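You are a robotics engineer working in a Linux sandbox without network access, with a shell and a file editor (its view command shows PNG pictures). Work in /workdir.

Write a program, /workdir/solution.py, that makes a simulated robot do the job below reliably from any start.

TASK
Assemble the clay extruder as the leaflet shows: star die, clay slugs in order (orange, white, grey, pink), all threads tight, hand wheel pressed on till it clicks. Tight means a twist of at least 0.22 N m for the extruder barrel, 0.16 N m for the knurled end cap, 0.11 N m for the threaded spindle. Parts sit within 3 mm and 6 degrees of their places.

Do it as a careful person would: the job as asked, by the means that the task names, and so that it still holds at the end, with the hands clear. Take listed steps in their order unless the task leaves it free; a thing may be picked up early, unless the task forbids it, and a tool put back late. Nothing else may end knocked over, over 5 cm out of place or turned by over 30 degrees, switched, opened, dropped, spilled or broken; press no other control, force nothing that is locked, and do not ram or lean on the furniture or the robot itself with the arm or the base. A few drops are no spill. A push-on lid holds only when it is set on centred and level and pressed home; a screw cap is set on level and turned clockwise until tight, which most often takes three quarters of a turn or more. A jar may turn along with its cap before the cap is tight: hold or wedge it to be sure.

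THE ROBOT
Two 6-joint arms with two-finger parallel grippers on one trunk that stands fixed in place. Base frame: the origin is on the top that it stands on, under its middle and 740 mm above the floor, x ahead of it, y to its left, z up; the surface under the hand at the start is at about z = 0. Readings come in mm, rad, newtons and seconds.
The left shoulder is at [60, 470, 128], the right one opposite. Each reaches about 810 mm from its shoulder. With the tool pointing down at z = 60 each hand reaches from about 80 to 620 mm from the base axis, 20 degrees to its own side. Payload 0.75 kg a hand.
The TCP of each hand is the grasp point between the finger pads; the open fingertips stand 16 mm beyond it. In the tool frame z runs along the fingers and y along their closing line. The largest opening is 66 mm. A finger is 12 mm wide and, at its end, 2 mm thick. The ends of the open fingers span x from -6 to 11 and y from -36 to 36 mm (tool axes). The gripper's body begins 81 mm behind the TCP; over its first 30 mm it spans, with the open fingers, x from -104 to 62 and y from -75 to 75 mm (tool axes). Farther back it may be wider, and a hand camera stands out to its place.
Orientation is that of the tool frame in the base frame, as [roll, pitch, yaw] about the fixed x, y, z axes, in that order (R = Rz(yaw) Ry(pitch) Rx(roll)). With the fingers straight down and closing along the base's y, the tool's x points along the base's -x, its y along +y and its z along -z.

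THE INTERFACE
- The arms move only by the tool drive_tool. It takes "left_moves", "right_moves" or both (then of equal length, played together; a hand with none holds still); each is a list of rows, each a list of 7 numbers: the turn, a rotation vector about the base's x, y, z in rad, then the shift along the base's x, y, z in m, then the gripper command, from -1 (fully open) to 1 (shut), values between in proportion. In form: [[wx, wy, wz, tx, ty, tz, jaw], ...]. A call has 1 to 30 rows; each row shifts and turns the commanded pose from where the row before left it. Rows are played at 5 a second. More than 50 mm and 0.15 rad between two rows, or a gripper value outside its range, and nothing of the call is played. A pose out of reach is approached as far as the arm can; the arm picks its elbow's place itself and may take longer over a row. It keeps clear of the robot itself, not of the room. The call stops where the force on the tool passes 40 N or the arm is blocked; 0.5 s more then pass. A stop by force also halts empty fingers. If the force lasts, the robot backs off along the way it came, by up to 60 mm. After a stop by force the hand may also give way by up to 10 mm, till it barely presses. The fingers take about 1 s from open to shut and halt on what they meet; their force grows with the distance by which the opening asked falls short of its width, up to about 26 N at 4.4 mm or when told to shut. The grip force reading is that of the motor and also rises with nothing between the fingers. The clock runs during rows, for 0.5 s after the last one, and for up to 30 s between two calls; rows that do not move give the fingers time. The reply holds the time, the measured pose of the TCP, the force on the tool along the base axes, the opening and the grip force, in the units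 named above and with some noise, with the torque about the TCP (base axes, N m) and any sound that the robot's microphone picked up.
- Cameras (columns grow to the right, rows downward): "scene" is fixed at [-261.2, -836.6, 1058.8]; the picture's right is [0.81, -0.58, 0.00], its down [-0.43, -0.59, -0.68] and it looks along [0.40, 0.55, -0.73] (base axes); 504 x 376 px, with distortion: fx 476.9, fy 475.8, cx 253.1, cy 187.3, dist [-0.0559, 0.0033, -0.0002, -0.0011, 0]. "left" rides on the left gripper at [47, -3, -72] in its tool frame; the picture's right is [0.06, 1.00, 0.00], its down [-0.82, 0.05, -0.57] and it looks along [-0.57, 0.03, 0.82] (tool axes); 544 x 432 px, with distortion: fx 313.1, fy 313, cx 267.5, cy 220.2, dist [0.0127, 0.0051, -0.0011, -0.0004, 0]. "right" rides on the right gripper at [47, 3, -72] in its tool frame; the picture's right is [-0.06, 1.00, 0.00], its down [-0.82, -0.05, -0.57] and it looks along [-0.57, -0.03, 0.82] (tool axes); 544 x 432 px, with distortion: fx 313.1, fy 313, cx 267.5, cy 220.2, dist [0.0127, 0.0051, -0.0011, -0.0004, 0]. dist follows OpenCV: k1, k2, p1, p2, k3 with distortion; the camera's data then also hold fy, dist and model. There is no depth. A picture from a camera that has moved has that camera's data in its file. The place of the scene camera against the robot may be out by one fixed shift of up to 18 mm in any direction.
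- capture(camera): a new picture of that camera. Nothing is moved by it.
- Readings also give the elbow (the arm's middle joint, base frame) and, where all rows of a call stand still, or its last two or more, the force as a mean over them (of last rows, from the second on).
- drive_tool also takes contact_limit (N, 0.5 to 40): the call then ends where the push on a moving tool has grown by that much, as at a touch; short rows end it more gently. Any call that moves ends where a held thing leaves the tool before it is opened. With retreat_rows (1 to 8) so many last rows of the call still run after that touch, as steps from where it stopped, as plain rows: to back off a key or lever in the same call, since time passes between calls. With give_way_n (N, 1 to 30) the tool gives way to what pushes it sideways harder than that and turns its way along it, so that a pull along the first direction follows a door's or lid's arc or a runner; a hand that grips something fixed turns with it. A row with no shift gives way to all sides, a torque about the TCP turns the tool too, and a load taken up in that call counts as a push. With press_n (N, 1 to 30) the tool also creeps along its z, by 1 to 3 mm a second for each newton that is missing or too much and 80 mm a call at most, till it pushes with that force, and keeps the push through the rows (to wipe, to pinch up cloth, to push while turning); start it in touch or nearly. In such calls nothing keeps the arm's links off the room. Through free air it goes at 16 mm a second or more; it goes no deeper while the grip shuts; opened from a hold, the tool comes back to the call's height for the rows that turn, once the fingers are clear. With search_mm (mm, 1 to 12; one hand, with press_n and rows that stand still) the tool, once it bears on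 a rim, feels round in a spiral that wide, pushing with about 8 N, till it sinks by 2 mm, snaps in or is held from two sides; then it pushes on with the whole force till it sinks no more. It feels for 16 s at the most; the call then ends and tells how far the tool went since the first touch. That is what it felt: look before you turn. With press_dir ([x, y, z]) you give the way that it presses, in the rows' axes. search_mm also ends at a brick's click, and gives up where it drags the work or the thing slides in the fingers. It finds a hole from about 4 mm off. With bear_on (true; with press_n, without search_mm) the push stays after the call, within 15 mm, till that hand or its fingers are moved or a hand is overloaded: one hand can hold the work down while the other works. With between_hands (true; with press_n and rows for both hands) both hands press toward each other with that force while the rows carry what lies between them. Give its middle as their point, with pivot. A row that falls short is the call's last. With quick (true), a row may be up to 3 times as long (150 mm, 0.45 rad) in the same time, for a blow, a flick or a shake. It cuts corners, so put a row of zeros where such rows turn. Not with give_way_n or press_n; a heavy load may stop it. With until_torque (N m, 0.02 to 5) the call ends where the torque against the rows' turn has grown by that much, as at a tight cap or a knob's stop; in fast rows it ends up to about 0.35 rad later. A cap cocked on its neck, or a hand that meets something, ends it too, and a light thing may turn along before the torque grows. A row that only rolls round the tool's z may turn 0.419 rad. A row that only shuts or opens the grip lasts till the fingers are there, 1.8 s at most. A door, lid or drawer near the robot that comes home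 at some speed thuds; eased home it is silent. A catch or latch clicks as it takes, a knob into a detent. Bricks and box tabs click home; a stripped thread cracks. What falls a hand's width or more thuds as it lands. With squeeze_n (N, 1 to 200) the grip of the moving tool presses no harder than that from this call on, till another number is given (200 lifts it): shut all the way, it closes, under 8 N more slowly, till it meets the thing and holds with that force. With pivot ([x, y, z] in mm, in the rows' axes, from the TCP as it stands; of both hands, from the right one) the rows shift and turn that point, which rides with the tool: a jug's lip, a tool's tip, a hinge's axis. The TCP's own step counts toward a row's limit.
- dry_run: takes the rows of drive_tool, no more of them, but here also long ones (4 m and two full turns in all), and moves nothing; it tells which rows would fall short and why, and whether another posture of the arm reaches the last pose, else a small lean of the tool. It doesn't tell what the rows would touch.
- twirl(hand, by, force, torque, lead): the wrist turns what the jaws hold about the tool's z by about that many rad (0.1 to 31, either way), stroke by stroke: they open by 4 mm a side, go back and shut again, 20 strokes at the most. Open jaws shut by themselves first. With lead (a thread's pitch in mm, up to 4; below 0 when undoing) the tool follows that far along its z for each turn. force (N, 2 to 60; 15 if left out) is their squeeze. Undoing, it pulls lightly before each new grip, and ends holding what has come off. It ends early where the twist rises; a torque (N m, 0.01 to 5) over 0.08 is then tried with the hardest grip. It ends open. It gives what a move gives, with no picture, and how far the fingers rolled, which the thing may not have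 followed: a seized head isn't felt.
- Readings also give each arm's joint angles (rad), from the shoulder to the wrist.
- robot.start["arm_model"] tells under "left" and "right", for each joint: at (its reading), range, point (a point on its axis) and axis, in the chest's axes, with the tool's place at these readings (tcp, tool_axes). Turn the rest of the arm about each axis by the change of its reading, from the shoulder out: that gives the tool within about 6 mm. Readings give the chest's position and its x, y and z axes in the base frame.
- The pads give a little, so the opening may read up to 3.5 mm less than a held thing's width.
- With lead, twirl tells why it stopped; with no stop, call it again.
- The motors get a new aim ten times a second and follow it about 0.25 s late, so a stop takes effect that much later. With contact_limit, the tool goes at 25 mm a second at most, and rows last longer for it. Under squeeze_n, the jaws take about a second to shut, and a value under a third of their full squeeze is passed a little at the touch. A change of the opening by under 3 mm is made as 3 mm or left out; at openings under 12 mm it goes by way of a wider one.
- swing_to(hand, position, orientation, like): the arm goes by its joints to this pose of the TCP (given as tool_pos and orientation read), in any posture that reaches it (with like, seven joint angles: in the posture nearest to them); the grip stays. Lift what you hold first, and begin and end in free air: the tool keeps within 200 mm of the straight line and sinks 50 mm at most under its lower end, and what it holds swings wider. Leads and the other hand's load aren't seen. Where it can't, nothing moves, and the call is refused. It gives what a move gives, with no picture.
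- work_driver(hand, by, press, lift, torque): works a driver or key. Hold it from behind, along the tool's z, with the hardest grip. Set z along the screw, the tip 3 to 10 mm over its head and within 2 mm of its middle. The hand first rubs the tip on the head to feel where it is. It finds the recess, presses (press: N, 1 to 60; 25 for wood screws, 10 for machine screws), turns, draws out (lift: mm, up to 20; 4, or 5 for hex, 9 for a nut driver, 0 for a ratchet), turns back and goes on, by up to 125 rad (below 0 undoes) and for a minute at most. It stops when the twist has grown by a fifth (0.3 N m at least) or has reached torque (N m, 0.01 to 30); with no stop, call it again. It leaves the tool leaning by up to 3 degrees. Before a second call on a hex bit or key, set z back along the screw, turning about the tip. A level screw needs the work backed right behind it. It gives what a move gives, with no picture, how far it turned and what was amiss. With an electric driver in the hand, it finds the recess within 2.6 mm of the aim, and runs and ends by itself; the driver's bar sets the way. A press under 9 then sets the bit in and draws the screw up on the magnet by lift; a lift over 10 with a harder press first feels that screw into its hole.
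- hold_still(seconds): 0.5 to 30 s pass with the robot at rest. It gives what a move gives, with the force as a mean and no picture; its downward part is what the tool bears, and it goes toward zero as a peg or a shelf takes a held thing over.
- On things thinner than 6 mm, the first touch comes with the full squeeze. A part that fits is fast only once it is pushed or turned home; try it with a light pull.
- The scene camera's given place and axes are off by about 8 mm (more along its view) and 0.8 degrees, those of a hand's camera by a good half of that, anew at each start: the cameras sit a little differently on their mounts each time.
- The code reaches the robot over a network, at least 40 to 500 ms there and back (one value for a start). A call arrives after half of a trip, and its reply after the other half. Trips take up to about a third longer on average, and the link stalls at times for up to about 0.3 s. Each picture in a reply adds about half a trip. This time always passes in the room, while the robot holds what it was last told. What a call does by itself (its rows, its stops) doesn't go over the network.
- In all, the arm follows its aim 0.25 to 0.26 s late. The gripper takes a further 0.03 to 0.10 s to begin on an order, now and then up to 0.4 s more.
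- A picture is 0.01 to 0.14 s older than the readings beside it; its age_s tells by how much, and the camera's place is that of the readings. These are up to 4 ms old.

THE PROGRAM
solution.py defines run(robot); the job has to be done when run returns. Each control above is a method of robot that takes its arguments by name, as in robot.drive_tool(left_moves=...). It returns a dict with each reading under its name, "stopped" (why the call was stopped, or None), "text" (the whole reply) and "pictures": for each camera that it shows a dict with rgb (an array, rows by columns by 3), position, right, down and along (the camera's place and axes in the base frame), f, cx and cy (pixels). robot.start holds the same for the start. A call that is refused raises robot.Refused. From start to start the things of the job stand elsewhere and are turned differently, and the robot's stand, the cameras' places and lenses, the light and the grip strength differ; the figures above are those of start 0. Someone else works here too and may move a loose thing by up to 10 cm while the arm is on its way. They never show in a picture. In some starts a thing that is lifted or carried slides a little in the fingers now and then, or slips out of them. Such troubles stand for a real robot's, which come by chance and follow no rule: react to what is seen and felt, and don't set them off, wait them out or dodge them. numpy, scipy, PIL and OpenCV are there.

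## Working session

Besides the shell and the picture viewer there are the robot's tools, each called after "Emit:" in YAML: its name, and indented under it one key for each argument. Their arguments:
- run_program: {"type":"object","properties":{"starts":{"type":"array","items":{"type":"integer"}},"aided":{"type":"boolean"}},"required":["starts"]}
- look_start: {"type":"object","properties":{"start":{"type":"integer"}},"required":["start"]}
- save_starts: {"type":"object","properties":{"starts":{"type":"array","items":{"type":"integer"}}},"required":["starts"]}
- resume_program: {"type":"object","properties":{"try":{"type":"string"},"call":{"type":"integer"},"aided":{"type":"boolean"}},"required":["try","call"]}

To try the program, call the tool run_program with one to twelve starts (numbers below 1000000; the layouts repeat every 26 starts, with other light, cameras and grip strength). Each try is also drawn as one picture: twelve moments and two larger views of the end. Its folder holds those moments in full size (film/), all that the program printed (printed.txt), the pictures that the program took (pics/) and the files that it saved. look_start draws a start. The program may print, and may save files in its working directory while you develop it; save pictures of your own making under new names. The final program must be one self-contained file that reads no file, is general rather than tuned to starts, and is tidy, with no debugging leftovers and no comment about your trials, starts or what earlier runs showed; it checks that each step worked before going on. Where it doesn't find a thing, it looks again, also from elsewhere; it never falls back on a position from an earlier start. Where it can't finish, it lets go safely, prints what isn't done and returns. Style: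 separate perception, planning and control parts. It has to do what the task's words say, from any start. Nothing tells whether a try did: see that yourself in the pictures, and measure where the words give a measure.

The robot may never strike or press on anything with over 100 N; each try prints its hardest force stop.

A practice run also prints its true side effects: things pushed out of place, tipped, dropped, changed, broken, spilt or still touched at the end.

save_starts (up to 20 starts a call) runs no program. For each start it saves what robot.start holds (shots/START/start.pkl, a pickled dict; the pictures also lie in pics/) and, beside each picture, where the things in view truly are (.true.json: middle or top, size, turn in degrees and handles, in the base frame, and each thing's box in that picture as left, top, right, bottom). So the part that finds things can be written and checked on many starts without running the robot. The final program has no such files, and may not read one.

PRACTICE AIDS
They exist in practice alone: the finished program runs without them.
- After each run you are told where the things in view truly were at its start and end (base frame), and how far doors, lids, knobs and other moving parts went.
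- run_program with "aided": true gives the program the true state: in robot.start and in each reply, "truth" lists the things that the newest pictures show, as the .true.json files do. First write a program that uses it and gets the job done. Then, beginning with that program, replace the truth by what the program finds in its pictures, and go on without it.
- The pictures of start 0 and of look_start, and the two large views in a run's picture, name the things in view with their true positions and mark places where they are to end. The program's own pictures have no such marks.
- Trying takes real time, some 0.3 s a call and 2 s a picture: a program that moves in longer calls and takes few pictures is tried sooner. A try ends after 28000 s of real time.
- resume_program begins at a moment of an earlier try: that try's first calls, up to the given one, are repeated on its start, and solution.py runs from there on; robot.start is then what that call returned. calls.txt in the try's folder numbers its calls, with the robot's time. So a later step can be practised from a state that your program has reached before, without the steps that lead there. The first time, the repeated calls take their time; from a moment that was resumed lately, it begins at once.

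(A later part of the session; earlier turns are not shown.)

```bash
cd /workdir/dev; cat src/50_find.py; cat td.py; cat data.py
```

```text
# ======================================================================================
# Perception: colours
# ======================================================================================

TINTS = {"stand": "green", "block": "pine", "holder": "blue", "cap": "blue", "star die": "gold", "orange slug": "orange",
         "pink slug": "pink", "wheel": "dark", "square die": "dark", "piston": "dark", "white slug": "pale",
         "grey slug": "pale", "barrel": "steel", "spindle": "steel"}  # the easiest to find come first
MAP_STEP = 2.5
MAP_RANGE = (30, 700), (-560, 520)


def ramp(x, low, high):
    return np.clip((x - low) / (high - low), 0, 1)


def against_wood(view):
    """Redness, blueness and lightness of each pixel, as logarithms against the wood about it."""
    if view.colours is None:
        r, g, b = cv2.split(np.log(view.smooth + 6))
        red, blue = r - g, b - g
        warm = (red > 0.08) & (blue < -0.15) & (view.open_area > 0)
        if warm.any():
            red, blue = red - np.median(red[warm]), blue - np.median(blue[warm])
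        wood = (np.hypot(red, blue) < 0.06) * view.open_area.astype(np.float32) + 1e-4
        total, count = (cv2.GaussianBlur(cv2.resize(a, None, fx=1 / 8, fy=1 / 8, interpolation=cv2.INTER_AREA), (0, 0), 6)
                        for a in (g * wood, wood))
        view.colours = cv2.merge([red, blue, g - cv2.resize(total / count, g.shape[::-1])])
    return view.colours


def share_of(tint, colours):
    """How much some colours have of a tint, from 0 to 1."""
    red, blue, light = np.moveaxis(colours, -1, 0)
    cool, green = blue - red, ramp(-red - blue, 0.08, 0.18) * ramp(-red, 0.26, 0.36)
    neutral = ramp(cool, 0.85, 0.7) * (1 - green)
    plain = neutral * ramp(cool, 0.25, 0.42) * ramp(red, -0.04, -0.13)
    return {
        "green": lambda: green,
        "blue": lambda: ramp(cool, 0.7, 0.95) * (1 - green),
        "pink": lambda: ramp(red + blue, 0.17, 0.28) * ramp(blue, 0.2, 0.3) * ramp(cool, 0.7, 0.6),
        "orange": lambda: ramp(red + 0.4 * blue, 0.05, 0.14) * ramp(blue, 0.25, 0.17),
        "gold": lambda: np.maximum(ramp(blue, -0.1, -0.25),
                                   0.7 * ramp(light, 0.2, 0.35) * ramp(red, -0.08, -0.15) * ramp(red + blue, 0.12, 0.02)),
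        "dark": lambda: plain * ramp(light, 0.03, -0.12),
        "pale": lambda: plain * ramp(light, -0.08, 0.06),
        "steel": lambda: neutral * ramp(cool, 0.1, 0.35),
        "pine": lambda: ramp(light, 0.15, 0.35) * ramp(np.abs(blue), 0.2, 0.1),
        "shade": lambda: ramp(light, -0.2, -0.5),
        "odd": lambda: np.maximum(ramp(np.hypot(red, blue), 0.12, 0.25) * ramp(light, 0.1, -0.05),
                                  ramp(np.hypot(red, blue), 0.3, 0.4)),
    }[tint]()


def looks(name, T):
    """The shape and the tint by which a thing is known. An upright barrel mirrors the table, but for its mouth."""
    if name == "barrel" and tilt_of(T) < 30 * DEG:
        return BARREL_MOUTH, "shade"
    return SHAPES[name], TINTS[name]


def silhouette(shape, T, view):
    mask = np.zeros(view.open_area.shape, np.uint8)
    for solid in shape:
        corners = apply(T, solid.corners)
        if ((corners - view.eye) @ view.camera[:3, 2]).min() < 15:
            corners = np.vstack([corners, apply(T, solid.edges[:, :3])])
            corners = corners[(corners - view.eye) @ view.camera[:3, 2] > 15]
        if len(corners) > 2:
            cv2.fillConvexPoly(mask, cv2.convexHull(np.round(view.project(corners, distorted=False)).astype(np.int32)), 1)
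    return mask


def unexplained(scene, view, ignore=()):
    """The pixels that show none of the things that have been found."""
    covered = sum(silhouette(SHAPES[name], T, view) for name, T in scene.poses.items() if name not in ("board", *ignore))
    return view.open_area * (cv2.dilate(view.open_area * 0 + covered, np.ones((5, 5))) == 0)


def tint_contrast(scene, name, T, views):
    """How much more of its tint there is within a thing's outline than in a band about it."""
    (shape, tint), sums = looks(name, T), np.zeros((2, 2))
    for view in views:
        mask = silhouette(shape, T, view)
        for row, area in zip(sums, (cv2.erode(mask, np.ones((3, 3))), cv2.dilate(mask, np.ones((15, 15))) - mask)):
            values = share_of(tint, against_wood(view)[(area & view.open_area) > 0])
            row += values.sum(), len(values)
    inside, outside = sums[:, 0] / np.maximum(sums[:, 1], 1)
    return inside - 0.7 * outside


def lightness(T, views):
    """How light a slug's upper side is against the wood; where the picture is burnt out it may be lighter."""
    values = []
    for view in best_views(views, T[:3, 3], 6):
        uv = view.project(apply(T, 8 * UP) + np.vstack([ring(r, 8, 12) for r in (3, 6)]))
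        if view.shows(uv).all():
            burnt = ramp(np.median(sample(view.smooth, uv)[:, 1]), 235, 250)
            values.append(np.median(sample(against_wood(view), uv)[:, 2]) + 0.25 * burnt)
    return np.median(values) if values else 0.3


def tint_from_above(views, masks, tint, z):
    """A map of the table with a tint's mean over all views at one height, and the views' weight."""
    grid = ground_grid(*MAP_RANGE, MAP_STEP, z)
    total, weights = np.zeros((2, *grid.shape[:2]), np.float32)
    for view, mask in zip(views, masks):
        uv = view.project(grid).astype(np.float32)
        weight = cv2.remap(mask, uv, None, cv2.INTER_NEAREST) * ramp(np.linalg.norm(grid - view.eye, axis=-1), 600, 250)
        seen = weight > 0
        total[seen] += weight[seen] * share_of(tint, cv2.remap(against_wood(view), uv, None, cv2.INTER_LINEAR)[seen])
        weights += weight
    return grid, total / (weights + 0.05), weights


# ======================================================================================
# Perception: finding the things
# ======================================================================================


def about_middle(name, middle, R):
    return pose(middle, R) @ pose([0, 0, -height_of(name) / 2])


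def resting(name, point, R, level):
    """The pose of a thing that is turned by R and touches a level, with its middle over a point."""
    T = about_middle(name, [*point[:2], 0], R)
    lowest = min(apply(T, solid.corners)[:, 2].min() for solid in SHAPES[name])
    return shifted(T, (level - min(lowest, T[2, 3])) * UP)


def lying(yaw, name=None):
    return rot_z(yaw * DEG) @ rot_y((83.5 if name == "spindle" else 90) * DEG)


def outlines_from_above(name):
    """Sets of orientations in which a thing may rest and looks alike from above, each with the height to look at."""
    if name == "barrel":
        return [([lying(yaw) for yaw in range(0, 180, 6)], 26), ([np.eye(3)], 102)]
    if name == "spindle":
        return [([lying(yaw, name) for yaw in range(0, 360, 5)], 18)]
    turns = [rot_z(yaw * DEG) for yaw in range(0, {"stand": 180, "block": 90}.get(name, 1), 10)]
    return [(turns, {"block": 50, "holder": 36, "star die": 14, "square die": 16}.get(name, 23))]


def footprint(name, R):
    """A filter that answers to a thing's outline from above, with nothing like it about."""
    outlines = [apply(about_middle(name, [0, 0, 0], R), solid.corners)[:, :2] / MAP_STEP for solid in SHAPES[name]]
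    half = int(max(np.abs(o).max() for o in outlines)) + 7
    mask = np.zeros((2 * half + 1,) * 2, np.uint8)
    for outline in outlines:
        cv2.fillConvexPoly(mask, cv2.convexHull(np.round(outline[:, ::-1] + half).astype(np.int32)), 1)
    band = cv2.dilate(mask, np.ones((11, 11))) - cv2.dilate(mask, np.ones((3, 3)))
    return (mask / mask.sum() - band / band.sum()).astype(np.float32)


def guesses(scene, name, map_of):
    """Rough poses where the maps of the table show something like a thing."""
    for turns, height in outlines_from_above(name):
        grid, votes, _ = map_of(looks(name, pose(R=turns[0]))[1], height)
        answers = np.array([cv2.filter2D(votes, -1, footprint(name, R)) for R in turns])
        best = answers.max(0) * (np.hypot(grid[..., 0] - 60, np.abs(grid[..., 1]) - 470) < 720)
        peaks = np.argwhere((best == cv2.dilate(best, np.ones((13, 13)))) & (best > max(0.12, 0.5 * best.max())))
        for row, col in sorted(peaks, key=lambda p: -best[tuple(p)])[:4]:
            point = grid[row, col].astype(float)
            yield resting(name, point, turns[answers[:, row, col].argmax()], scene.level(point, name))
    if name == "spindle" and "block" in scene.poses:
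        yield pose(apply(scene.poses["block"], BLOCK_FLOOR * UP))


def attitudes(scene, name, T, slack):
    """The ways in which a thing may rest near a guess: a pose, how far off it may be, and how likely it is."""
    middle, width = apply(T, [0, 0, height_of(name) / 2]), 2 * max(solid.high[0] for solid in SHAPES[name])
    level, at_edge = scene.level(middle, name), abs(scene.inside_board(middle)) < width / 2 + 3
    if name not in PARTS:
        yield T, (slack, slack, 0.5, 0, 0, 1.3 * slack * (name != "square die")), 1.0
    elif name in ("barrel", "spindle"):
        yield T, (slack, slack, *((0.5, 0, 0, 0) if tilt_of(T) < 30 * DEG else (0.6 * slack, 0, 0.6 * slack, 4))), 1.0
    else:
        for z in {level, 0.0, BOARD[2]} if at_edge else {level}:
            yield resting(name, middle, np.eye(3), z), (slack, slack, 0.5, 0, 0, 0), 1.0
        for slope in (20, 31, 42) if at_edge else ():
            R = turn_onto(np.array([1.0, 0, 0]), scene.off_board(middle)) @ rot_y(slope * DEG)
            yield resting(name, middle, R, 0.0), (slack, slack, 0.7, 1.5, 5, 0), 0.96
        for yaw in range(0, 180, 30) if name in SLUGS else ():
            yield resting(name, middle, lying(yaw), level), (slack, slack, 1, 0, 0, 15), 0.85


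def best_views(views, point, count=4):
    def merit(view):
        uv = view.project(point + ring(15, 0, 6))
        return view.shows(uv).mean() / np.linalg.norm(point - view.eye)
    return sorted((v for v in views if merit(v) > 0), key=merit, reverse=True)[:count]


def refine(scene, name, guess, views, slack):
    """Fits a thing that rests within slack mm of a guess: its pose and how well it fits (0 to 1)."""
    middle = apply(guess, [0, 0, height_of(name) / 2])
    views, fits = best_views(views, middle), []
    others = [(SHAPES[n], T) for n, T in scene.poses.items()
              if n not in (name, "board") and np.linalg.norm(T[:2, 3] - middle[:2]) < 130]
    for T, spread, likely in attitudes(scene, name, guess, slack):
        about = pose(apply(T, [0, 0, height_of(name) / 2]), rot_z(math.atan2(T[1, 2], T[0, 2])))
        T, support = fit_shape(SHAPES[name], T, views, spread, others, about)
        fits.append((support * likely, len(fits), T))
    support, _, T = max(fits)
    return T, support * float(ramp(tint_contrast(scene, name, T, views), 0.0, 0.45))


def find_board(specks, views):
    """The board's pose, roughly from the heights of the table's specks, then from its edges."""
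    high = specks[:, 2] > BOARD[2] / 2
    centres = ground_grid((250, 450), (-150, 150), 4.0, 0.0).reshape(-1, 3).astype(float)
    wrong = (np.all(np.abs(specks[:, :2] - centres[:, None, :2]) < BOARD[:2] / 2, axis=2) != high).sum(1)
    return fit_shape(SHAPES["board"], pose(centres[wrong <= wrong.min() + 2].mean(0)), views, (10, 16, 0, 0, 0, 2))[0]


def find_leaflet(views):
    """The leaflet's pose, from the wide pale face behind the board; None if it isn't seen."""
    grid, votes, _ = tint_from_above(views, [view.open_area for view in views], "pale", 3.0)
    width, depth = int(420 / MAP_STEP), int(25 / MAP_STEP)
    step = np.full((2 * depth + 1, width + 2 * depth + 1), -1.0, np.float32)
    step[depth:, depth:-depth] = 1
    answer = cv2.filter2D(votes, -1, step / (width * depth))
    row, col = np.unravel_index(answer.argmax(), answer.shape)
    if answer[row, col] < 0.2:
        return None
    return fit_shape(SHAPES["leaflet"], pose([*grid[row, col, :2], 0]), views, (6, 10, 0, 0, 0, 3))[0]


def find_group(scene, views, names):
    """Finds things of one tint, the best fits first."""
    masks = [unexplained(scene, view) for view in views]
    map_of = cache(partial(tint_from_above, views, masks))
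    fits = [(name, *refine(scene, name, T, views, 5)) for name in names for T in guesses(scene, name, map_of)]
    scene.fits = getattr(scene, 'fits', []) + fits  #DEV
    for name, T, quality in sorted(fits, key=lambda fit: -fit[2]):
        middle = apply(T, [0, 0, height_of(name) / 2])
        ruled_out = any(n == name and np.linalg.norm(middle - place) < 15 for n, place in scene.ruled_out)
        if quality > 0.27 and name not in scene.poses and not ruled_out and scene.gaps(np.r_[middle, 0][None])[0] > 3:
            scene.poses[name] = T
            scene.quality[name] = quality  #DEV


def find_things(scene, views, names):
    """Looks for these things in the views and enters those that it finds in the scene."""
    if "stand" in names and scene.assembled:
        bare = Scene()
        bare.poses["board"] = scene.poses["board"]
        find_group(bare, views, ["stand"])
        scene.move("stand", bare.poses.get("stand", scene.poses["stand"]))
        names = [name for name in names if name != "stand"]
    for name in names:
        scene.poses.pop(name, None)
    for _, group in itertools.groupby((n for n in TINTS if n in names), key=lambda n: (TINTS[n], n == "spindle")):
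        find_group(scene, views, list(group))
    pale = ["white slug", "grey slug"]
    if set(pale) <= set(names):
        found = sorted(((lightness(T, views), T) for T in (scene.poses.pop(n) for n in pale if n in scene.poses)),
                       key=lambda pair: -pair[0])
        if len(found) == 1 and found[0][0] < 0.35:
            pale.reverse()
        scene.poses.update(zip(pale, (T for _, T in found)))
        scene.lights = [f[0] for f in found]  #DEV


def find_clutter(scene, views):
    """Points on whatever else stands on the table."""
    grid, votes, weights = tint_from_above(views, [unexplained(scene, view) for view in views], "odd", 30.0)
    solid = cv2.morphologyEx(((votes > 0.75) & (weights > 0.5)).astype(np.uint8), cv2.MORPH_OPEN, np.ones((7, 7)))
    points = grid[::4, ::4][solid[::4, ::4] > 0].astype(float)
    points = np.array([p for p in points if scene.gaps(np.r_[p, 0][None])[0] > 15]).reshape(-1, 3)
    return np.vstack([points + [0, 0, rise] for rise in (-15, 10, 35)])


from data import *
from multiprocessing import Pool
cv2.setNumThreads(1)
def check(sc,truth,names):
    names=[n for n in names if n in truth]
    d={n:sc.middle(n)-truth[n]['centre'] for n in names if n in sc.poses}
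    sh=np.median(list(d.values()),0)*[1,1,0]; o=[]
    for n in names:
        if n not in d: o.append(n+' MISSING'); continue
        e=d[n]-sh; t=np.degrees(tilt_of(sc.poses[n])); tt=truth[n]['tilt']; bad=np.linalg.norm(e)>9 or min(abs(t-tt),abs(180-t-tt))>6
        if bad or sc.quality.get(n,1)<LOW: o.append('%s%s q%.2f %s'%('!!' if bad else '',n,sc.quality.get(n,0),'%s t%d/%d'%(np.round(e),t,tt) if bad else ''))
    return '; '.join(o)
LOW=0.35
def setup(f):
    V,k,sc,truth=lw(f)
    if f.endswith('survey.pkl'): sc.poses['board']=find_board(sc.specks,V)
    if 'leaflet' not in sc.poses:
        l=find_leaflet(V)
        if l is not None: sc.poses['leaflet']=l
    sc.quality={}
    return V,sc,truth
def rivals(sc,truth):
    o={}
    for n,T,q in sc.fits:
        m=apply(T,[0,0,height_of(n)/2]); near=min(truth,key=lambda k:np.linalg.norm(m-truth[k]['centre'])); d=np.linalg.norm(m-truth[near]['centre'])
        if (d>20 or TINTS.get(near)!=TINTS[n]) and q>0.2: o[n]=max(o.get(n,(0,)),(round(q,2),near if d<40 else str(np.round(m))))
    return ' RIVALS '+' '.join('%s %s %s,'%(n,*v) for n,v in o.items()) if o else ''
def one(f):
    V,sc,truth=setup(f); t1=time.time(); names=sc.loose()
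    for n in names:
        if n!='stand' or not sc.assembled: sc.poses.pop(n,None)
    find_things(sc,V,names); t2=time.time(); sc.clutter=find_clutter(sc,V)
    pickle.dump(sc.__dict__,open(f[:-4]+'.sc','wb'))
    return '%s %.0fs %s %s c%d'%(f[14:].split('_s')[0]+'_'+f.split('start')[1][:-4].replace('_again','').replace('_survey',''),t2-t1,check(sc,truth,names)+rivals(sc,truth),np.array(sc.__dict__.get('lights',[])),len(sc.clutter)//3)
if __name__=='__main__':
    fs=[f for a in sys.argv[1:] for f in sorted(glob.glob('/workdir/runs/'+a+'*.pkl')) if 'near' not in f and '/w0' in f or '/w1' in f and 'near' not in f]
    with Pool(2) as p:
        for r in p.imap(one,fs): print(r,flush=True)
import sys,os,pickle,time,glob; sys.path.insert(0,'/workdir/dev')
from lib import *
np.set_printoptions(precision=2,suppress=True,linewidth=200)
def mk(c,d): o=c.__new__(c); o.__dict__.update(d); return o
def dec(pic):
    pic=dict(pic)
    if pic['rgb'].ndim<3: pic['rgb']=cv2.imdecode(pic['rgb'],1)
    return pic
def lv(f):
    """label, view, items, truth"""
    if not f.startswith('/'): f=glob.glob('/workdir/runs/'+f+'*.pkl')[0]
    label,pic,kd,q,o,items,truth=pickle.load(open(f,'rb'))
    return label,View(dec(pic),mk(Kinematics,kd),q,o),items,truth
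def lw(f):
    """views, kins, scene, truth; a first survey gets calibrated (cached)"""
    if not f.startswith('/'): f=glob.glob('/workdir/runs/'+f+'*.pkl')[0]
    start,out,kd,sd,truth=pickle.load(open(f,'rb')); kins={s:mk(Kinematics,d) for s,d in kd.items()}
    views=[View(dec(p),kins[s],q,o) for s,p,q,o in out]; sc=Scene(); sc.__dict__.update(sd)
    if f.endswith('survey.pkl'):
        c=f[:-4]+'.cal'
        if not os.path.exists(c):
            pts=calibrate(views); pickle.dump(({s:(k.offsets,k.mount) for s,k in kins.items()},pts),open(c,'wb'))
        cal,pts=pickle.load(open(c,'rb'))
        for s,k in kins.items(): k.offsets,k.mount=cal[s]
        for v in views: v.place()
        sc.specks=pts
    return views,kins,sc,truth
def crop(v,c,half=40,size=300,draw=None,text=None):
    uv=v.project(np.array(c,float)); s=size/2/(half*v.focal[0]/np.linalg.norm(v.eye-c))
    M=np.array([[-s,0,size/2+s*uv[0]],[0,-s,size/2+s*uv[1]]])
    im=cv2.warpAffine(v.rgb[...,::-1],M,(size,size),flags=cv2.INTER_CUBIC)
    if draw is not None:
        for p in draw: cv2.circle(im,tuple(np.round((M@[*p,1])*16).astype(int)),12,(0,0,255),-1,cv2.LINE_AA,4)
    if text: cv2.putText(im,text,(3,13),0,0.45,(0,255,255),1)
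    return im
def sheet(ims,cols,out='/workdir/out/a.png'):
    while len(ims)%cols: ims.append(ims[0]*0)
    cv2.imwrite(out,np.vstack([np.hstack(ims[i:i+cols]) for i in range(0,len(ims),cols)]))
def name_of(label): return label.split('_',1)[1].replace('_',' ')
```

```bash
cd /workdir/dev; cat src/55_measure.py src/60_plan.py
```

```text
# ======================================================================================
# Perception: measuring from close by
# ======================================================================================


def turn_to_corners(T, views):
    """The holder's pose with its x axis on a corner of the hexagon, whose tips shine beside the tube."""
    shine = np.zeros(60)
    for view in views:
        points = apply(T, ring(22.6, 16, 360))
        uv = view.project(points)
        facing = (unit(view.eye - points) * unit(points - apply(T, [0, 0, 16]))).sum(1) > 0.05
        white = sample(view.smooth, uv).min(1)
        peaks = (white - np.maximum(np.roll(white, 12), np.roll(white, -12))) * facing * view.shows(uv)
        shine += np.maximum(peaks, 0).reshape(6, 60).sum(0)
    shine = sum(np.roll(shine, k) * (5 - abs(k)) for k in range(-4, 5))
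    L('  shine', shine.max(), np.median(shine), shine.argmax())  #DEV
    return T @ pose(R=rot_z(shine.argmax() * DEG))


def fit_mounted(scene, name, view, spread, others=()):
    """Fits the stand, the block or a part of the extruder about its known pose."""
    others = [*others, *((SHAPES[n], scene.poses[n]) for n in ("stand", *scene.assembled) if n != name)]
    return fit_shape(SHAPES[name], scene.poses[name], [view], spread, others)


def fit_held(name, held, view):
    """A held part's pose in the tool frame and how well it fits; it may have slid since it was last seen."""
    pads = view.tool @ pose([PAD_X, 0, 8])
    near, far = (fit_shape(SHAPES[name], view.tool @ held, [view], spread, about=pads)
                 for spread in ((2, 0.5, 1, 2, 2, 2), (4, 0.5, 5, 2, 10, 2)))
    L('    fits %.2f %.2f' % (near[1], far[1]), P(inverse(view.tool) @ far[0]))  #DEV
    T, support = far if far[1] > near[1] + 0.08 else near
    return inverse(view.tool) @ T, support


# ======================================================================================
# Planning: room to move
# ======================================================================================

HOVER = 55.0  # the hand looks at a thing from so far back along its approach
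MOST_LEAN = 58 * DEG
POST = [cylinder(53, 0, 72), cylinder(36, 72, 132), Solid(np.vstack([ring(25, 120), ring(25, 580) - [170, 0, 0]]))]
ARM_FOOT = [cylinder(105, 0, 25), cylinder(70, 25, 170)]


def hand_spheres(opening):
    """Spheres (x, y, z, radius) that cover the fingers, gripper and camera, in the tool frame."""
    spheres = []
    for back in (0, 7, 15, 25, 37, 50, 65, 80):
        for x, y in itertools.product((-1.5 - 0.37 * back, PAD_X, 9 + 0.19 * back), (0.1 * back, 2 + 0.46 * back)):
            spheres += [(x, side * (opening / 2 + y), FINGERTIP - back, 0) for side in (1, -1)]
    spheres += itertools.product(np.linspace(-97, 55, 9), np.linspace(-68, 68, 8), (-88, -108), [11])
    spheres += [(50, -12, -80, 24), (50, 12, -80, 24), (0, 0, -140, 55), (0, 0, -190, 45)]
    return np.array(spheres, float)


def load_spheres(name, held):
    """Points about a held part, in the tool frame."""
    part = PARTS[name]
    points = np.vstack([ring(part.width / 2, z, 8) for z in np.linspace(0, part.height, 2 + int(part.height / 25))])
    return np.c_[apply(held, points), np.zeros(len(points))]


class Scene:
    """Where the things are believed to be, and what else stands on the table."""

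    def __init__(self):
        self.poses = {}
        self.clutter = np.zeros((0, 3))  # points on things that are no part of the job
        self.assembled = {}  # the parts that are on the stand, and how far above their seats
        self.reserved = np.zeros((0, 3))  # x, y and radius of discs where nothing is to be set down
        self.ruled_out = []  # names and places where the fingers found nothing
        self.quality = {}  #DEV

    def middle(self, name):
        return apply(self.poses[name], [0, 0, height_of(name) / 2])

    def top(self, name):
        return apply(self.poses[name], [0, 0, height_of(name)])

    def seat(self, name):
        return shifted(self.poses["stand"], PARTS[name].seat * UP)

    def mount(self, name, above=0.0):
        """Notes that a part is on the stand, so far above its seat."""
        self.assembled[name] = above
        self.poses[name] = shifted(self.seat(name), above * UP)

    def move(self, name, T):
        """Notes a thing's new pose; the whole extruder goes with any of its parts."""
        if name in self.assembled:
            name, T = "stand", shifted(self.poses["stand"], (T - self.poses[name])[:3, 3] * [1, 1, 0])
        self.poses[name] = T
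        for part, above in self.assembled.items():
            self.mount(part, above)

    def loose(self):
        return [name for name in TINTS if name not in self.assembled]

    def inside_board(self, point):
        """How far a point lies inside the board's outline."""
        return float((BOARD[:2] / 2 - np.abs(apply(inverse(self.poses["board"]), point)[..., :2])).min())

    def off_board(self, point):
        """The level direction that leads over the board's nearest edge."""
        local = apply(inverse(self.poses["board"]), point)[:2]
        axis = (BOARD[:2] / 2 - np.abs(local)).argmin()
        return self.poses["board"][:3, axis] * np.sign(local[axis])

    def level(self, point, name=None):
        """The height at which a thing rests over a point."""
        for under in ("stand", "block") if name in PARTS else ():
            top = SHAPES[under][0].high
            if under in self.poses and np.all(np.abs(apply(inverse(self.poses[under]), point)[:2]) < top[:2]):
                return self.poses[under][2, 3] + top[2]
        return BOARD[2] if self.inside_board(point) > 0 else 0.0

    def bodies(self, ignore=()):
        things = [(SHAPES[name], T) for name, T in self.poses.items() if name not in (*ignore, "board")]
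        return things + [(POST, pose())] + [(ARM_FOOT, pose([60, y, 0])) for y in (-470, 470)]

    def gaps(self, spheres, ignore=()):
        """The least distance of some spheres from the things, and from the table or board."""
        centres, radii = spheres[:, :3], spheres[:, 3]
        to_things = 50.0
        for shape, T in self.bodies(ignore):
            local = (centres - T[:3, 3]) @ T[:3, :3]
            for solid in shape:
                near = np.maximum(solid.low - local, local - solid.high).max(1) - radii < to_things
                if near.any():
                    to_things = min(to_things, (solid.distance(local[near]) - radii[near]).min())
        low = centres[:, 2] - radii < 100
        if len(self.clutter) and low.any():
            to_things = min(to_things, (cdist(centres[low], self.clutter).min(1) - radii[low]).min())
        heights = centres[:, 2]
        if "board" in self.poses:
            heights = np.minimum(heights, SHAPES["board"][0].distance(apply(inverse(self.poses["board"]), centres)))
        return to_things, (heights - radii).min()

    def room(self, kin, q, spheres, ignore=()):
        """Gaps of an arm in some posture, with spheres that ride on its tool."""
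        elbow, wrist, tool = kin.chain(q)
        forearm = np.c_[np.linspace(wrist, elbow, 8), np.full(8, 38.0)]
        return self.gaps(np.vstack([np.c_[apply(tool, spheres[:, :3]), spheres[:, 3]], forearm]), ignore)


def backed_off(T, distance):
    return shifted(T, -distance * T[:3, 2])


def raised(q, angle):
    """A posture with the arm swung up about the shoulder and the hand kept as it points."""
    return q + angle * np.array([0, -1, 0, 0, np.cos(q[3]), 0])


def plan_route(scene, kin, start, goal, spheres):
    """Postures that lead from start to goal through free air, with more room the farther from both."""
    def margin(q):
        return min(scene.room(kin, q, spheres))

    def free(path, wanted):
        for a, b in zip([start, *path], path):
            for q in np.linspace(a, b, 2 + int(np.abs(b - a) @ [500, 500, 400, 150, 200, 60] / 22))[1:]:
                here = kin.tool(q)[:3, 3]
                needed = min(wanted, *(gap - 1 + wanted * np.linalg.norm(here - end) / 120 for end, gap in ends))
                if kin.ease(q) < min(0.0, kin.ease(start)) - 0.12 or margin(q) < needed:
                    return False
        return True

    def hub(q, radius, height):
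        return kin.joints(kin.around_shoulder(q[0], radius, height))

    ends = [(kin.tool(q)[:3, 3], margin(q)) for q in (start, goal)]
    if ends[1][1] < 0:
        raise Trouble("there is no room for the hand where it has to go")
    lifts = sorted(itertools.product((0, 0.1, 0.22, 0.36), repeat=2), key=sum)
    paths = [[raised(start, a), raised(goal, b), goal] for a, b in lifts]
    for (radius, height), (a, b) in itertools.product(((260, 280), (200, 330), (300, 370)), lifts[::3]):
        paths.append([raised(start, a), hub(start, radius, height), hub(goal, radius, height), raised(goal, b), goal])
    for wanted, path in itertools.product((22, 8), paths):
        if free(path, wanted):
            return path
    raise Trouble("no free way was found for the hand")


def outlooks(scene, kin, point, distance=290.0):
    """Up to three tool poses from which a hand's camera sees a point and what lies about it."""
    sight = kin.mount[:3, 3] + distance * unit(np.array([-0.4, 0, 1]))
    spheres = hand_spheres(FULL_OPENING)
    for turn in (0, 50, -50):
        for lean in (-15, 0, 15, 30):
            R = pointing_down(kin.bearing(point)[0] + turn * DEG, lean * DEG)
            T = pose(point - R @ sight, R)
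            if kin.reaches(T) and min(scene.room(kin, kin.joints(T), spheres)) > 15:
                yield T
                break


# ======================================================================================
# Planning: grasps and places
# ======================================================================================

SPINS = np.arange(0, 360, 15) * DEG


@dataclass
class Grasp:
    kin: Kinematics
    tool: np.ndarray  # in the base frame
    held: np.ndarray  # the part in the tool frame
    opening: float


def opening_for(name, spare=16):
    return min(PARTS[name].width + spare, FULL_OPENING)


def hold_from_above(name, x=PAD_X / 2):
    return pose([x, 0, FINGERTIP + PARTS[name].tips], rot_y(np.pi))


def held_squarely(name, held):
    miss = np.abs(held - hold_from_above(name))[:3, 3]
    return angle_between(held[:3, 2], -UP) < 5 * DEG and miss[0] < 4.5 and miss[2] < 3


def holds(name):
    """Ways to hold a part: its pose in the tool frame and how poor the hold is."""
    yield hold_from_above(name), 0.0
    for slant in np.array([12, 22, 32, 45, 55, 65, 78, 90, 125, 135, 145]) * DEG:
        for way, (rank, height), depth in itertools.product((1, -1), enumerate(PARTS[name].side_holds), (5, 10, 13)):
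            held = pose([PAD_X, 0, depth], rot_y(np.pi + way * slant)) @ pose([0, 0, -height])
            yield held, 0.3 * rank + 0.1 * (depth - 5)


def lean_of(tool):
    return angle_between(tool[:3, 2], -UP)


def strain(kin, q):
    """How awkward a posture is."""
    return 0.25 * abs(q[5]) + 0.4 * abs(q[3]) + 3 * max(0.0, 0.25 - kin.ease(q))


def least_gap(scene, kin, tool, spheres, ignore, back):
    """The least gap while the hand comes in along a line, or None where that cannot be done."""
    least = 50.0
    for share in (0, 0.35, 1):
        q = kin.joints(shifted(tool, share * back))
        if kin.ease(q) <= 0:
            return None
        to_things, to_table = scene.room(kin, q, spheres, ignore)
        if to_things < 3 or to_table < 1.5:
            return None
        least = min(least, to_things)
    return least


def find_grasps(scene, kins, name, ways):
    """Yields the grasps with which these arms can take a part in some of its holds, the best first."""
    part, queue = PARTS[name], []
    ends = [scene.poses[name]]
    if part.either_way_up and tilt_of(ends[0]) > 50 * DEG:
        ends.append(ends[0] @ pose([0, 0, part.height], rot_y(np.pi)))
    hands = {opening: hand_spheres(opening) for opening in (opening_for(name, 24), opening_for(name, 12))}
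    spun_ends = [T @ pose(R=rot_z(spin * DEG)) for T in ends for spin in range(0, 360, 12)]
    for held, poor in ways:
        for tool in np.array(spun_ends) @ inverse(held):
            for kin in kins if lean_of(tool) < MOST_LEAN else ():
                q = kin.joints(tool)
                for opening in hands if kin.ease(q) > 0 else ():
                    cost = poor + lean_of(tool) + 3 * abs(tool[2, 1]) + strain(kin, q) + 0.05 * (max(hands) - opening)
                    heapq.heappush(queue, (cost, len(queue), False, Grasp(kin, tool, held, opening)))
    while queue:
        cost, number, checked, grasp = heapq.heappop(queue)
        if checked:
            yield grasp
            continue
        gap = least_gap(scene, grasp.kin, grasp.tool, hands[grasp.opening], [name], -HOVER * grasp.tool[:3, 2])
        if gap is not None:
            heapq.heappush(queue, (cost + 0.15 * max(0.0, 12 - gap), number, True, grasp))


def stands_in_block(scene, name):
    return "block" in scene.poses and np.linalg.norm(scene.poses[name][:3, 3] - scene.poses["block"][:3, 3]) < 15


def ready_grasp(scene, kin, name):
    """A grasp with which an arm can take a part straight to the extruder; None if there is none."""
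    if tilt_of(scene.poses[name]) > 6 * DEG:
        return None
    return next(find_grasps(scene, [kin], name, [(hold_from_above(name), 0.0)]), None)


def plan_release(scene, kin, name, held, places, ignore=(), rise=30.0):
    """Of some places for a held part, the one that the hand gets to best; None if there is none."""
    spheres = hand_spheres(opening_for(name))
    options = [(place, place @ inverse(held), kin.joints(place @ inverse(held))) for place in places]
    for place, tool, _ in sorted((o for o in options if kin.ease(o[2]) > 0), key=lambda o: strain(kin, o[2])):
        if all(least_gap(scene, kin, tool, spheres, [name, *ignore], back) for back in (rise * UP, -35 * tool[:3, 2])):
            return place
    return None


def at_rest(name, held, attitude):
    """A held part "standing", "lying" or "as held" on the ground at the origin, with the hand as upright as can be."""
    R = pointing_down(0) @ held[:3, :3]
    lying = unit(R[:, 2] * [1, 1, 0]) + 0.11 * UP * (name == "spindle")
    axis = {"standing": UP, "lying": lying, "as held": R[:, 2]}[attitude]
    T = pose(R=turn_onto(R[:, 2], axis) @ R) @ pose([0, 0, -height_of(name) / 2])
    lowest = min(apply(T, solid.corners)[:, 2].min() for solid in SHAPES[name])
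    return shifted(T, -min(lowest, T[2, 3]) * UP)


def free_spots(scene, name, radius, kins):
    """Level places on the board or table with room for a part, the handiest for these arms first."""
    spots = []
    for x, y in itertools.product(np.arange(110, 480, 20.0), np.arange(-440, 450, 20.0)):
        point = np.array([x, y, scene.level([x, y, 0])])
        far = [kin.bearing(point)[1] for kin in kins]
        if max(far) < 600 and abs(scene.inside_board(point)) > radius + 14:
            gap = min([scene.gaps(np.array([[x, y, point[2] + 8, radius]]), [name])[0],
                       *(np.linalg.norm(scene.reserved[:, :2] - point[:2], axis=1) - scene.reserved[:, 2] - radius)])
            if gap > 16:
                cost = sum(max(0.0, r - 470) + max(0.0, 300 - r) + 0.05 * r for r in far)
                spots.append((cost + 2 * max(0.0, 45 - gap) + max(0.0, 190 - x), len(spots), point))
    return [point for *_, point in sorted(spots)]


def plan_place(scene, kin, name, held, fitter, attitude):
    """Where an arm can set a held part down so that the fitting arm can go on with it; None if nowhere."""
    part, rest = PARTS[name], at_rest(name, held, attitude)
    tool, spheres = rest @ inverse(held), hand_spheres(opening_for(name))
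    drop = max(0.0, 1.6 - (apply(tool, spheres[:, :3])[:, 2] - spheres[:, 3]).min())
    if lean_of(tool) > MOST_LEAN or (drop > 2.5 and attitude != "as held"):
        return None
    if attitude == "standing" and name == "spindle":
        foot = apply(scene.poses["block"], BLOCK_FLOOR * UP)
        return plan_release(scene, kin, name, held, [pose(foot, rot_z(s)) @ rest for s in SPINS], rise=70.0)
    radius = part.width / 2 if attitude == "standing" else max(part.width, part.height) / 2
    for point in free_spots(scene, name, radius, (kin, fitter))[:25]:
        places = [pose(point + drop * UP, rot_z(spin)) @ rest for spin in SPINS]
        if attitude == "lying":  # a part that lies with its foot away from the shoulder is the easiest to stand up
            places = [T for T in places if angle_between(T[:3, 2], (fitter.shoulder - point) * [1, 1, 0]) < 50 * DEG]
        place = plan_release(scene, kin, name, held, places)
        stood = [pose(point, rot_z(spin)) for spin in SPINS]
        if place is not None and (attitude != "standing" or
                                  plan_release(scene, fitter, name, hold_from_above(name), stood, rise=HOVER) is not None):
            return place
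    return None


def plan_relay(scene, kins, fitter, name):
    """A grasp by which a part can be stood up for the fitting arm, or else be laid down for it."""
    for attitude in ("standing", "lying"):
        ways = [way for way in holds(name) if lean_of(at_rest(name, way[0], attitude) @ inverse(way[0])) < MOST_LEAN]
        tried = set()
        for grasp in find_grasps(scene, kins, name, ways):
            key = grasp.kin.mirror, grasp.held.tobytes()
            if key not in tried:
                tried.add(key)
                if plan_place(scene, grasp.kin, name, grasp.held, fitter, attitude) is not None:
                    return grasp
    raise Trouble(f"no hand can take the {name} where it lies")


def plan_side_look(scene, kin, tool, spheres):
    """A tool pose above and beside this one, from where the camera sees past what is held."""
    for rise, aside in ((25, 45), (25, -45), (45, 45), (45, -45)):
        T = shifted(tool, rise * UP + tool[:3, :3] @ [-5, aside, 0])
        if kin.ease(kin.joints(T)) > -0.05 and min(scene.room(kin, kin.joints(T), spheres)) > 10:
            return T
    raise Trouble("there is no room to look at where the part goes")


def plan_peek(kin, point, yaw):
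    """A tool pose whose camera looks straight down into an opening."""
    R = pointing_down(yaw, -20 * DEG)
    return pose(point + 95 * UP - R @ kin.mount[:3, 3], R)


# ======================================================================================
# Planning: the stand's place
# ======================================================================================

BUILD_REACH = 450.0  # up to here from its shoulder, an arm gets upright over the whole extruder
BLOCK_ROOM = 135.0  # the hand needs so much between extruder and block
POCKET_PLAY = 12.0  # shut fingers go so far in the stand's pocket before they push


def can_build(scene, kin, point, margin=0.0):
    return (280 + margin < kin.bearing(point)[1] < BUILD_REACH - margin and point[0] > 200
            and np.linalg.norm(point[:2] - scene.poses["block"][:2, 3]) > BLOCK_ROOM + margin)


def plan_slide(scene, kin):
    """Where to slide the stand so that an arm can build on it, and the parts that are in the way."""
    stand = scene.poses["stand"]
    plate = apply(stand, SHAPES["stand"][0].corners[::2])
    outlines = {name: apply(T, np.vstack([solid.edges[::3, :3] for solid in SHAPES[name]]))
                for name, T in scene.poses.items() if name not in ("stand", "board", *scene.assembled)}
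    outlines["clutter"] = np.vstack([scene.clutter, ring(55, 0)])
    options = []
    for x, y in itertools.product(np.arange(200, 480, 10.0), np.arange(-440, 450, 10.0)):
        goal = np.array([x, y, stand[2, 3]])
        there = plate + goal - stand[:3, 3]
        if can_build(scene, kin, goal, 15) and scene.inside_board(there) > -5:
            sides = ConvexHull(np.vstack([plate, there])[:, :2]).equations
            gaps = {name: (points[:, :2] @ sides[:, :2].T + sides[:, 2]).max(1).min() for name, points in outlines.items()}
            in_way = [name for name in PARTS if gaps.get(name, np.inf) < 15]
            fixed = min(gap for name, gap in gaps.items() if name not in PARTS)
            cost = (len(in_way) + np.linalg.norm(goal - stand[:3, 3]) / 200 + max(0.0, kin.bearing(goal)[1] - 400) / 50
                    + max(0.0, 30 - fixed) / 10 + max(0.0, 10 - scene.inside_board(there)) / 10)
            if fixed > 10:
                options.append((cost, len(options), goal, sorted(in_way, key=gaps.get, reverse=True)))
    if not options:
        raise Trouble("there is no place within reach that the stand can be slid to")
    return min(options)[2:]


def plan_push(scene, kins, goal):
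    """An arm and tool poses that push the stand towards a goal, with shut fingers in its pocket."""
    start = scene.top("stand")
    way = (goal - start) * [1, 1, 0]
    spheres, best = hand_spheres(0), (0.0, None, None)
    for kin, turn in itertools.product(kins, (0, 30, -30, 60, -60, 180)):
        axes = pointing_down(math.atan2(way[1], way[0]) + turn * DEG)
        first, share = pose(start + 3 * UP, axes), 0.0
        if least_gap(scene, kin, first, spheres, ["stand"], HOVER * UP):
            while share < 1 and least_gap(scene, kin, shifted(first, (share + 0.125) * way + 25 * unit(way)), spheres, ["stand"], HOVER * UP):
                share += 0.125
        if share > best[0]:
            best = share, kin, first
    share, kin, first = best
    if kin is None:
        raise Trouble("no hand gets to the stand")
    return kin, first, share * way
```

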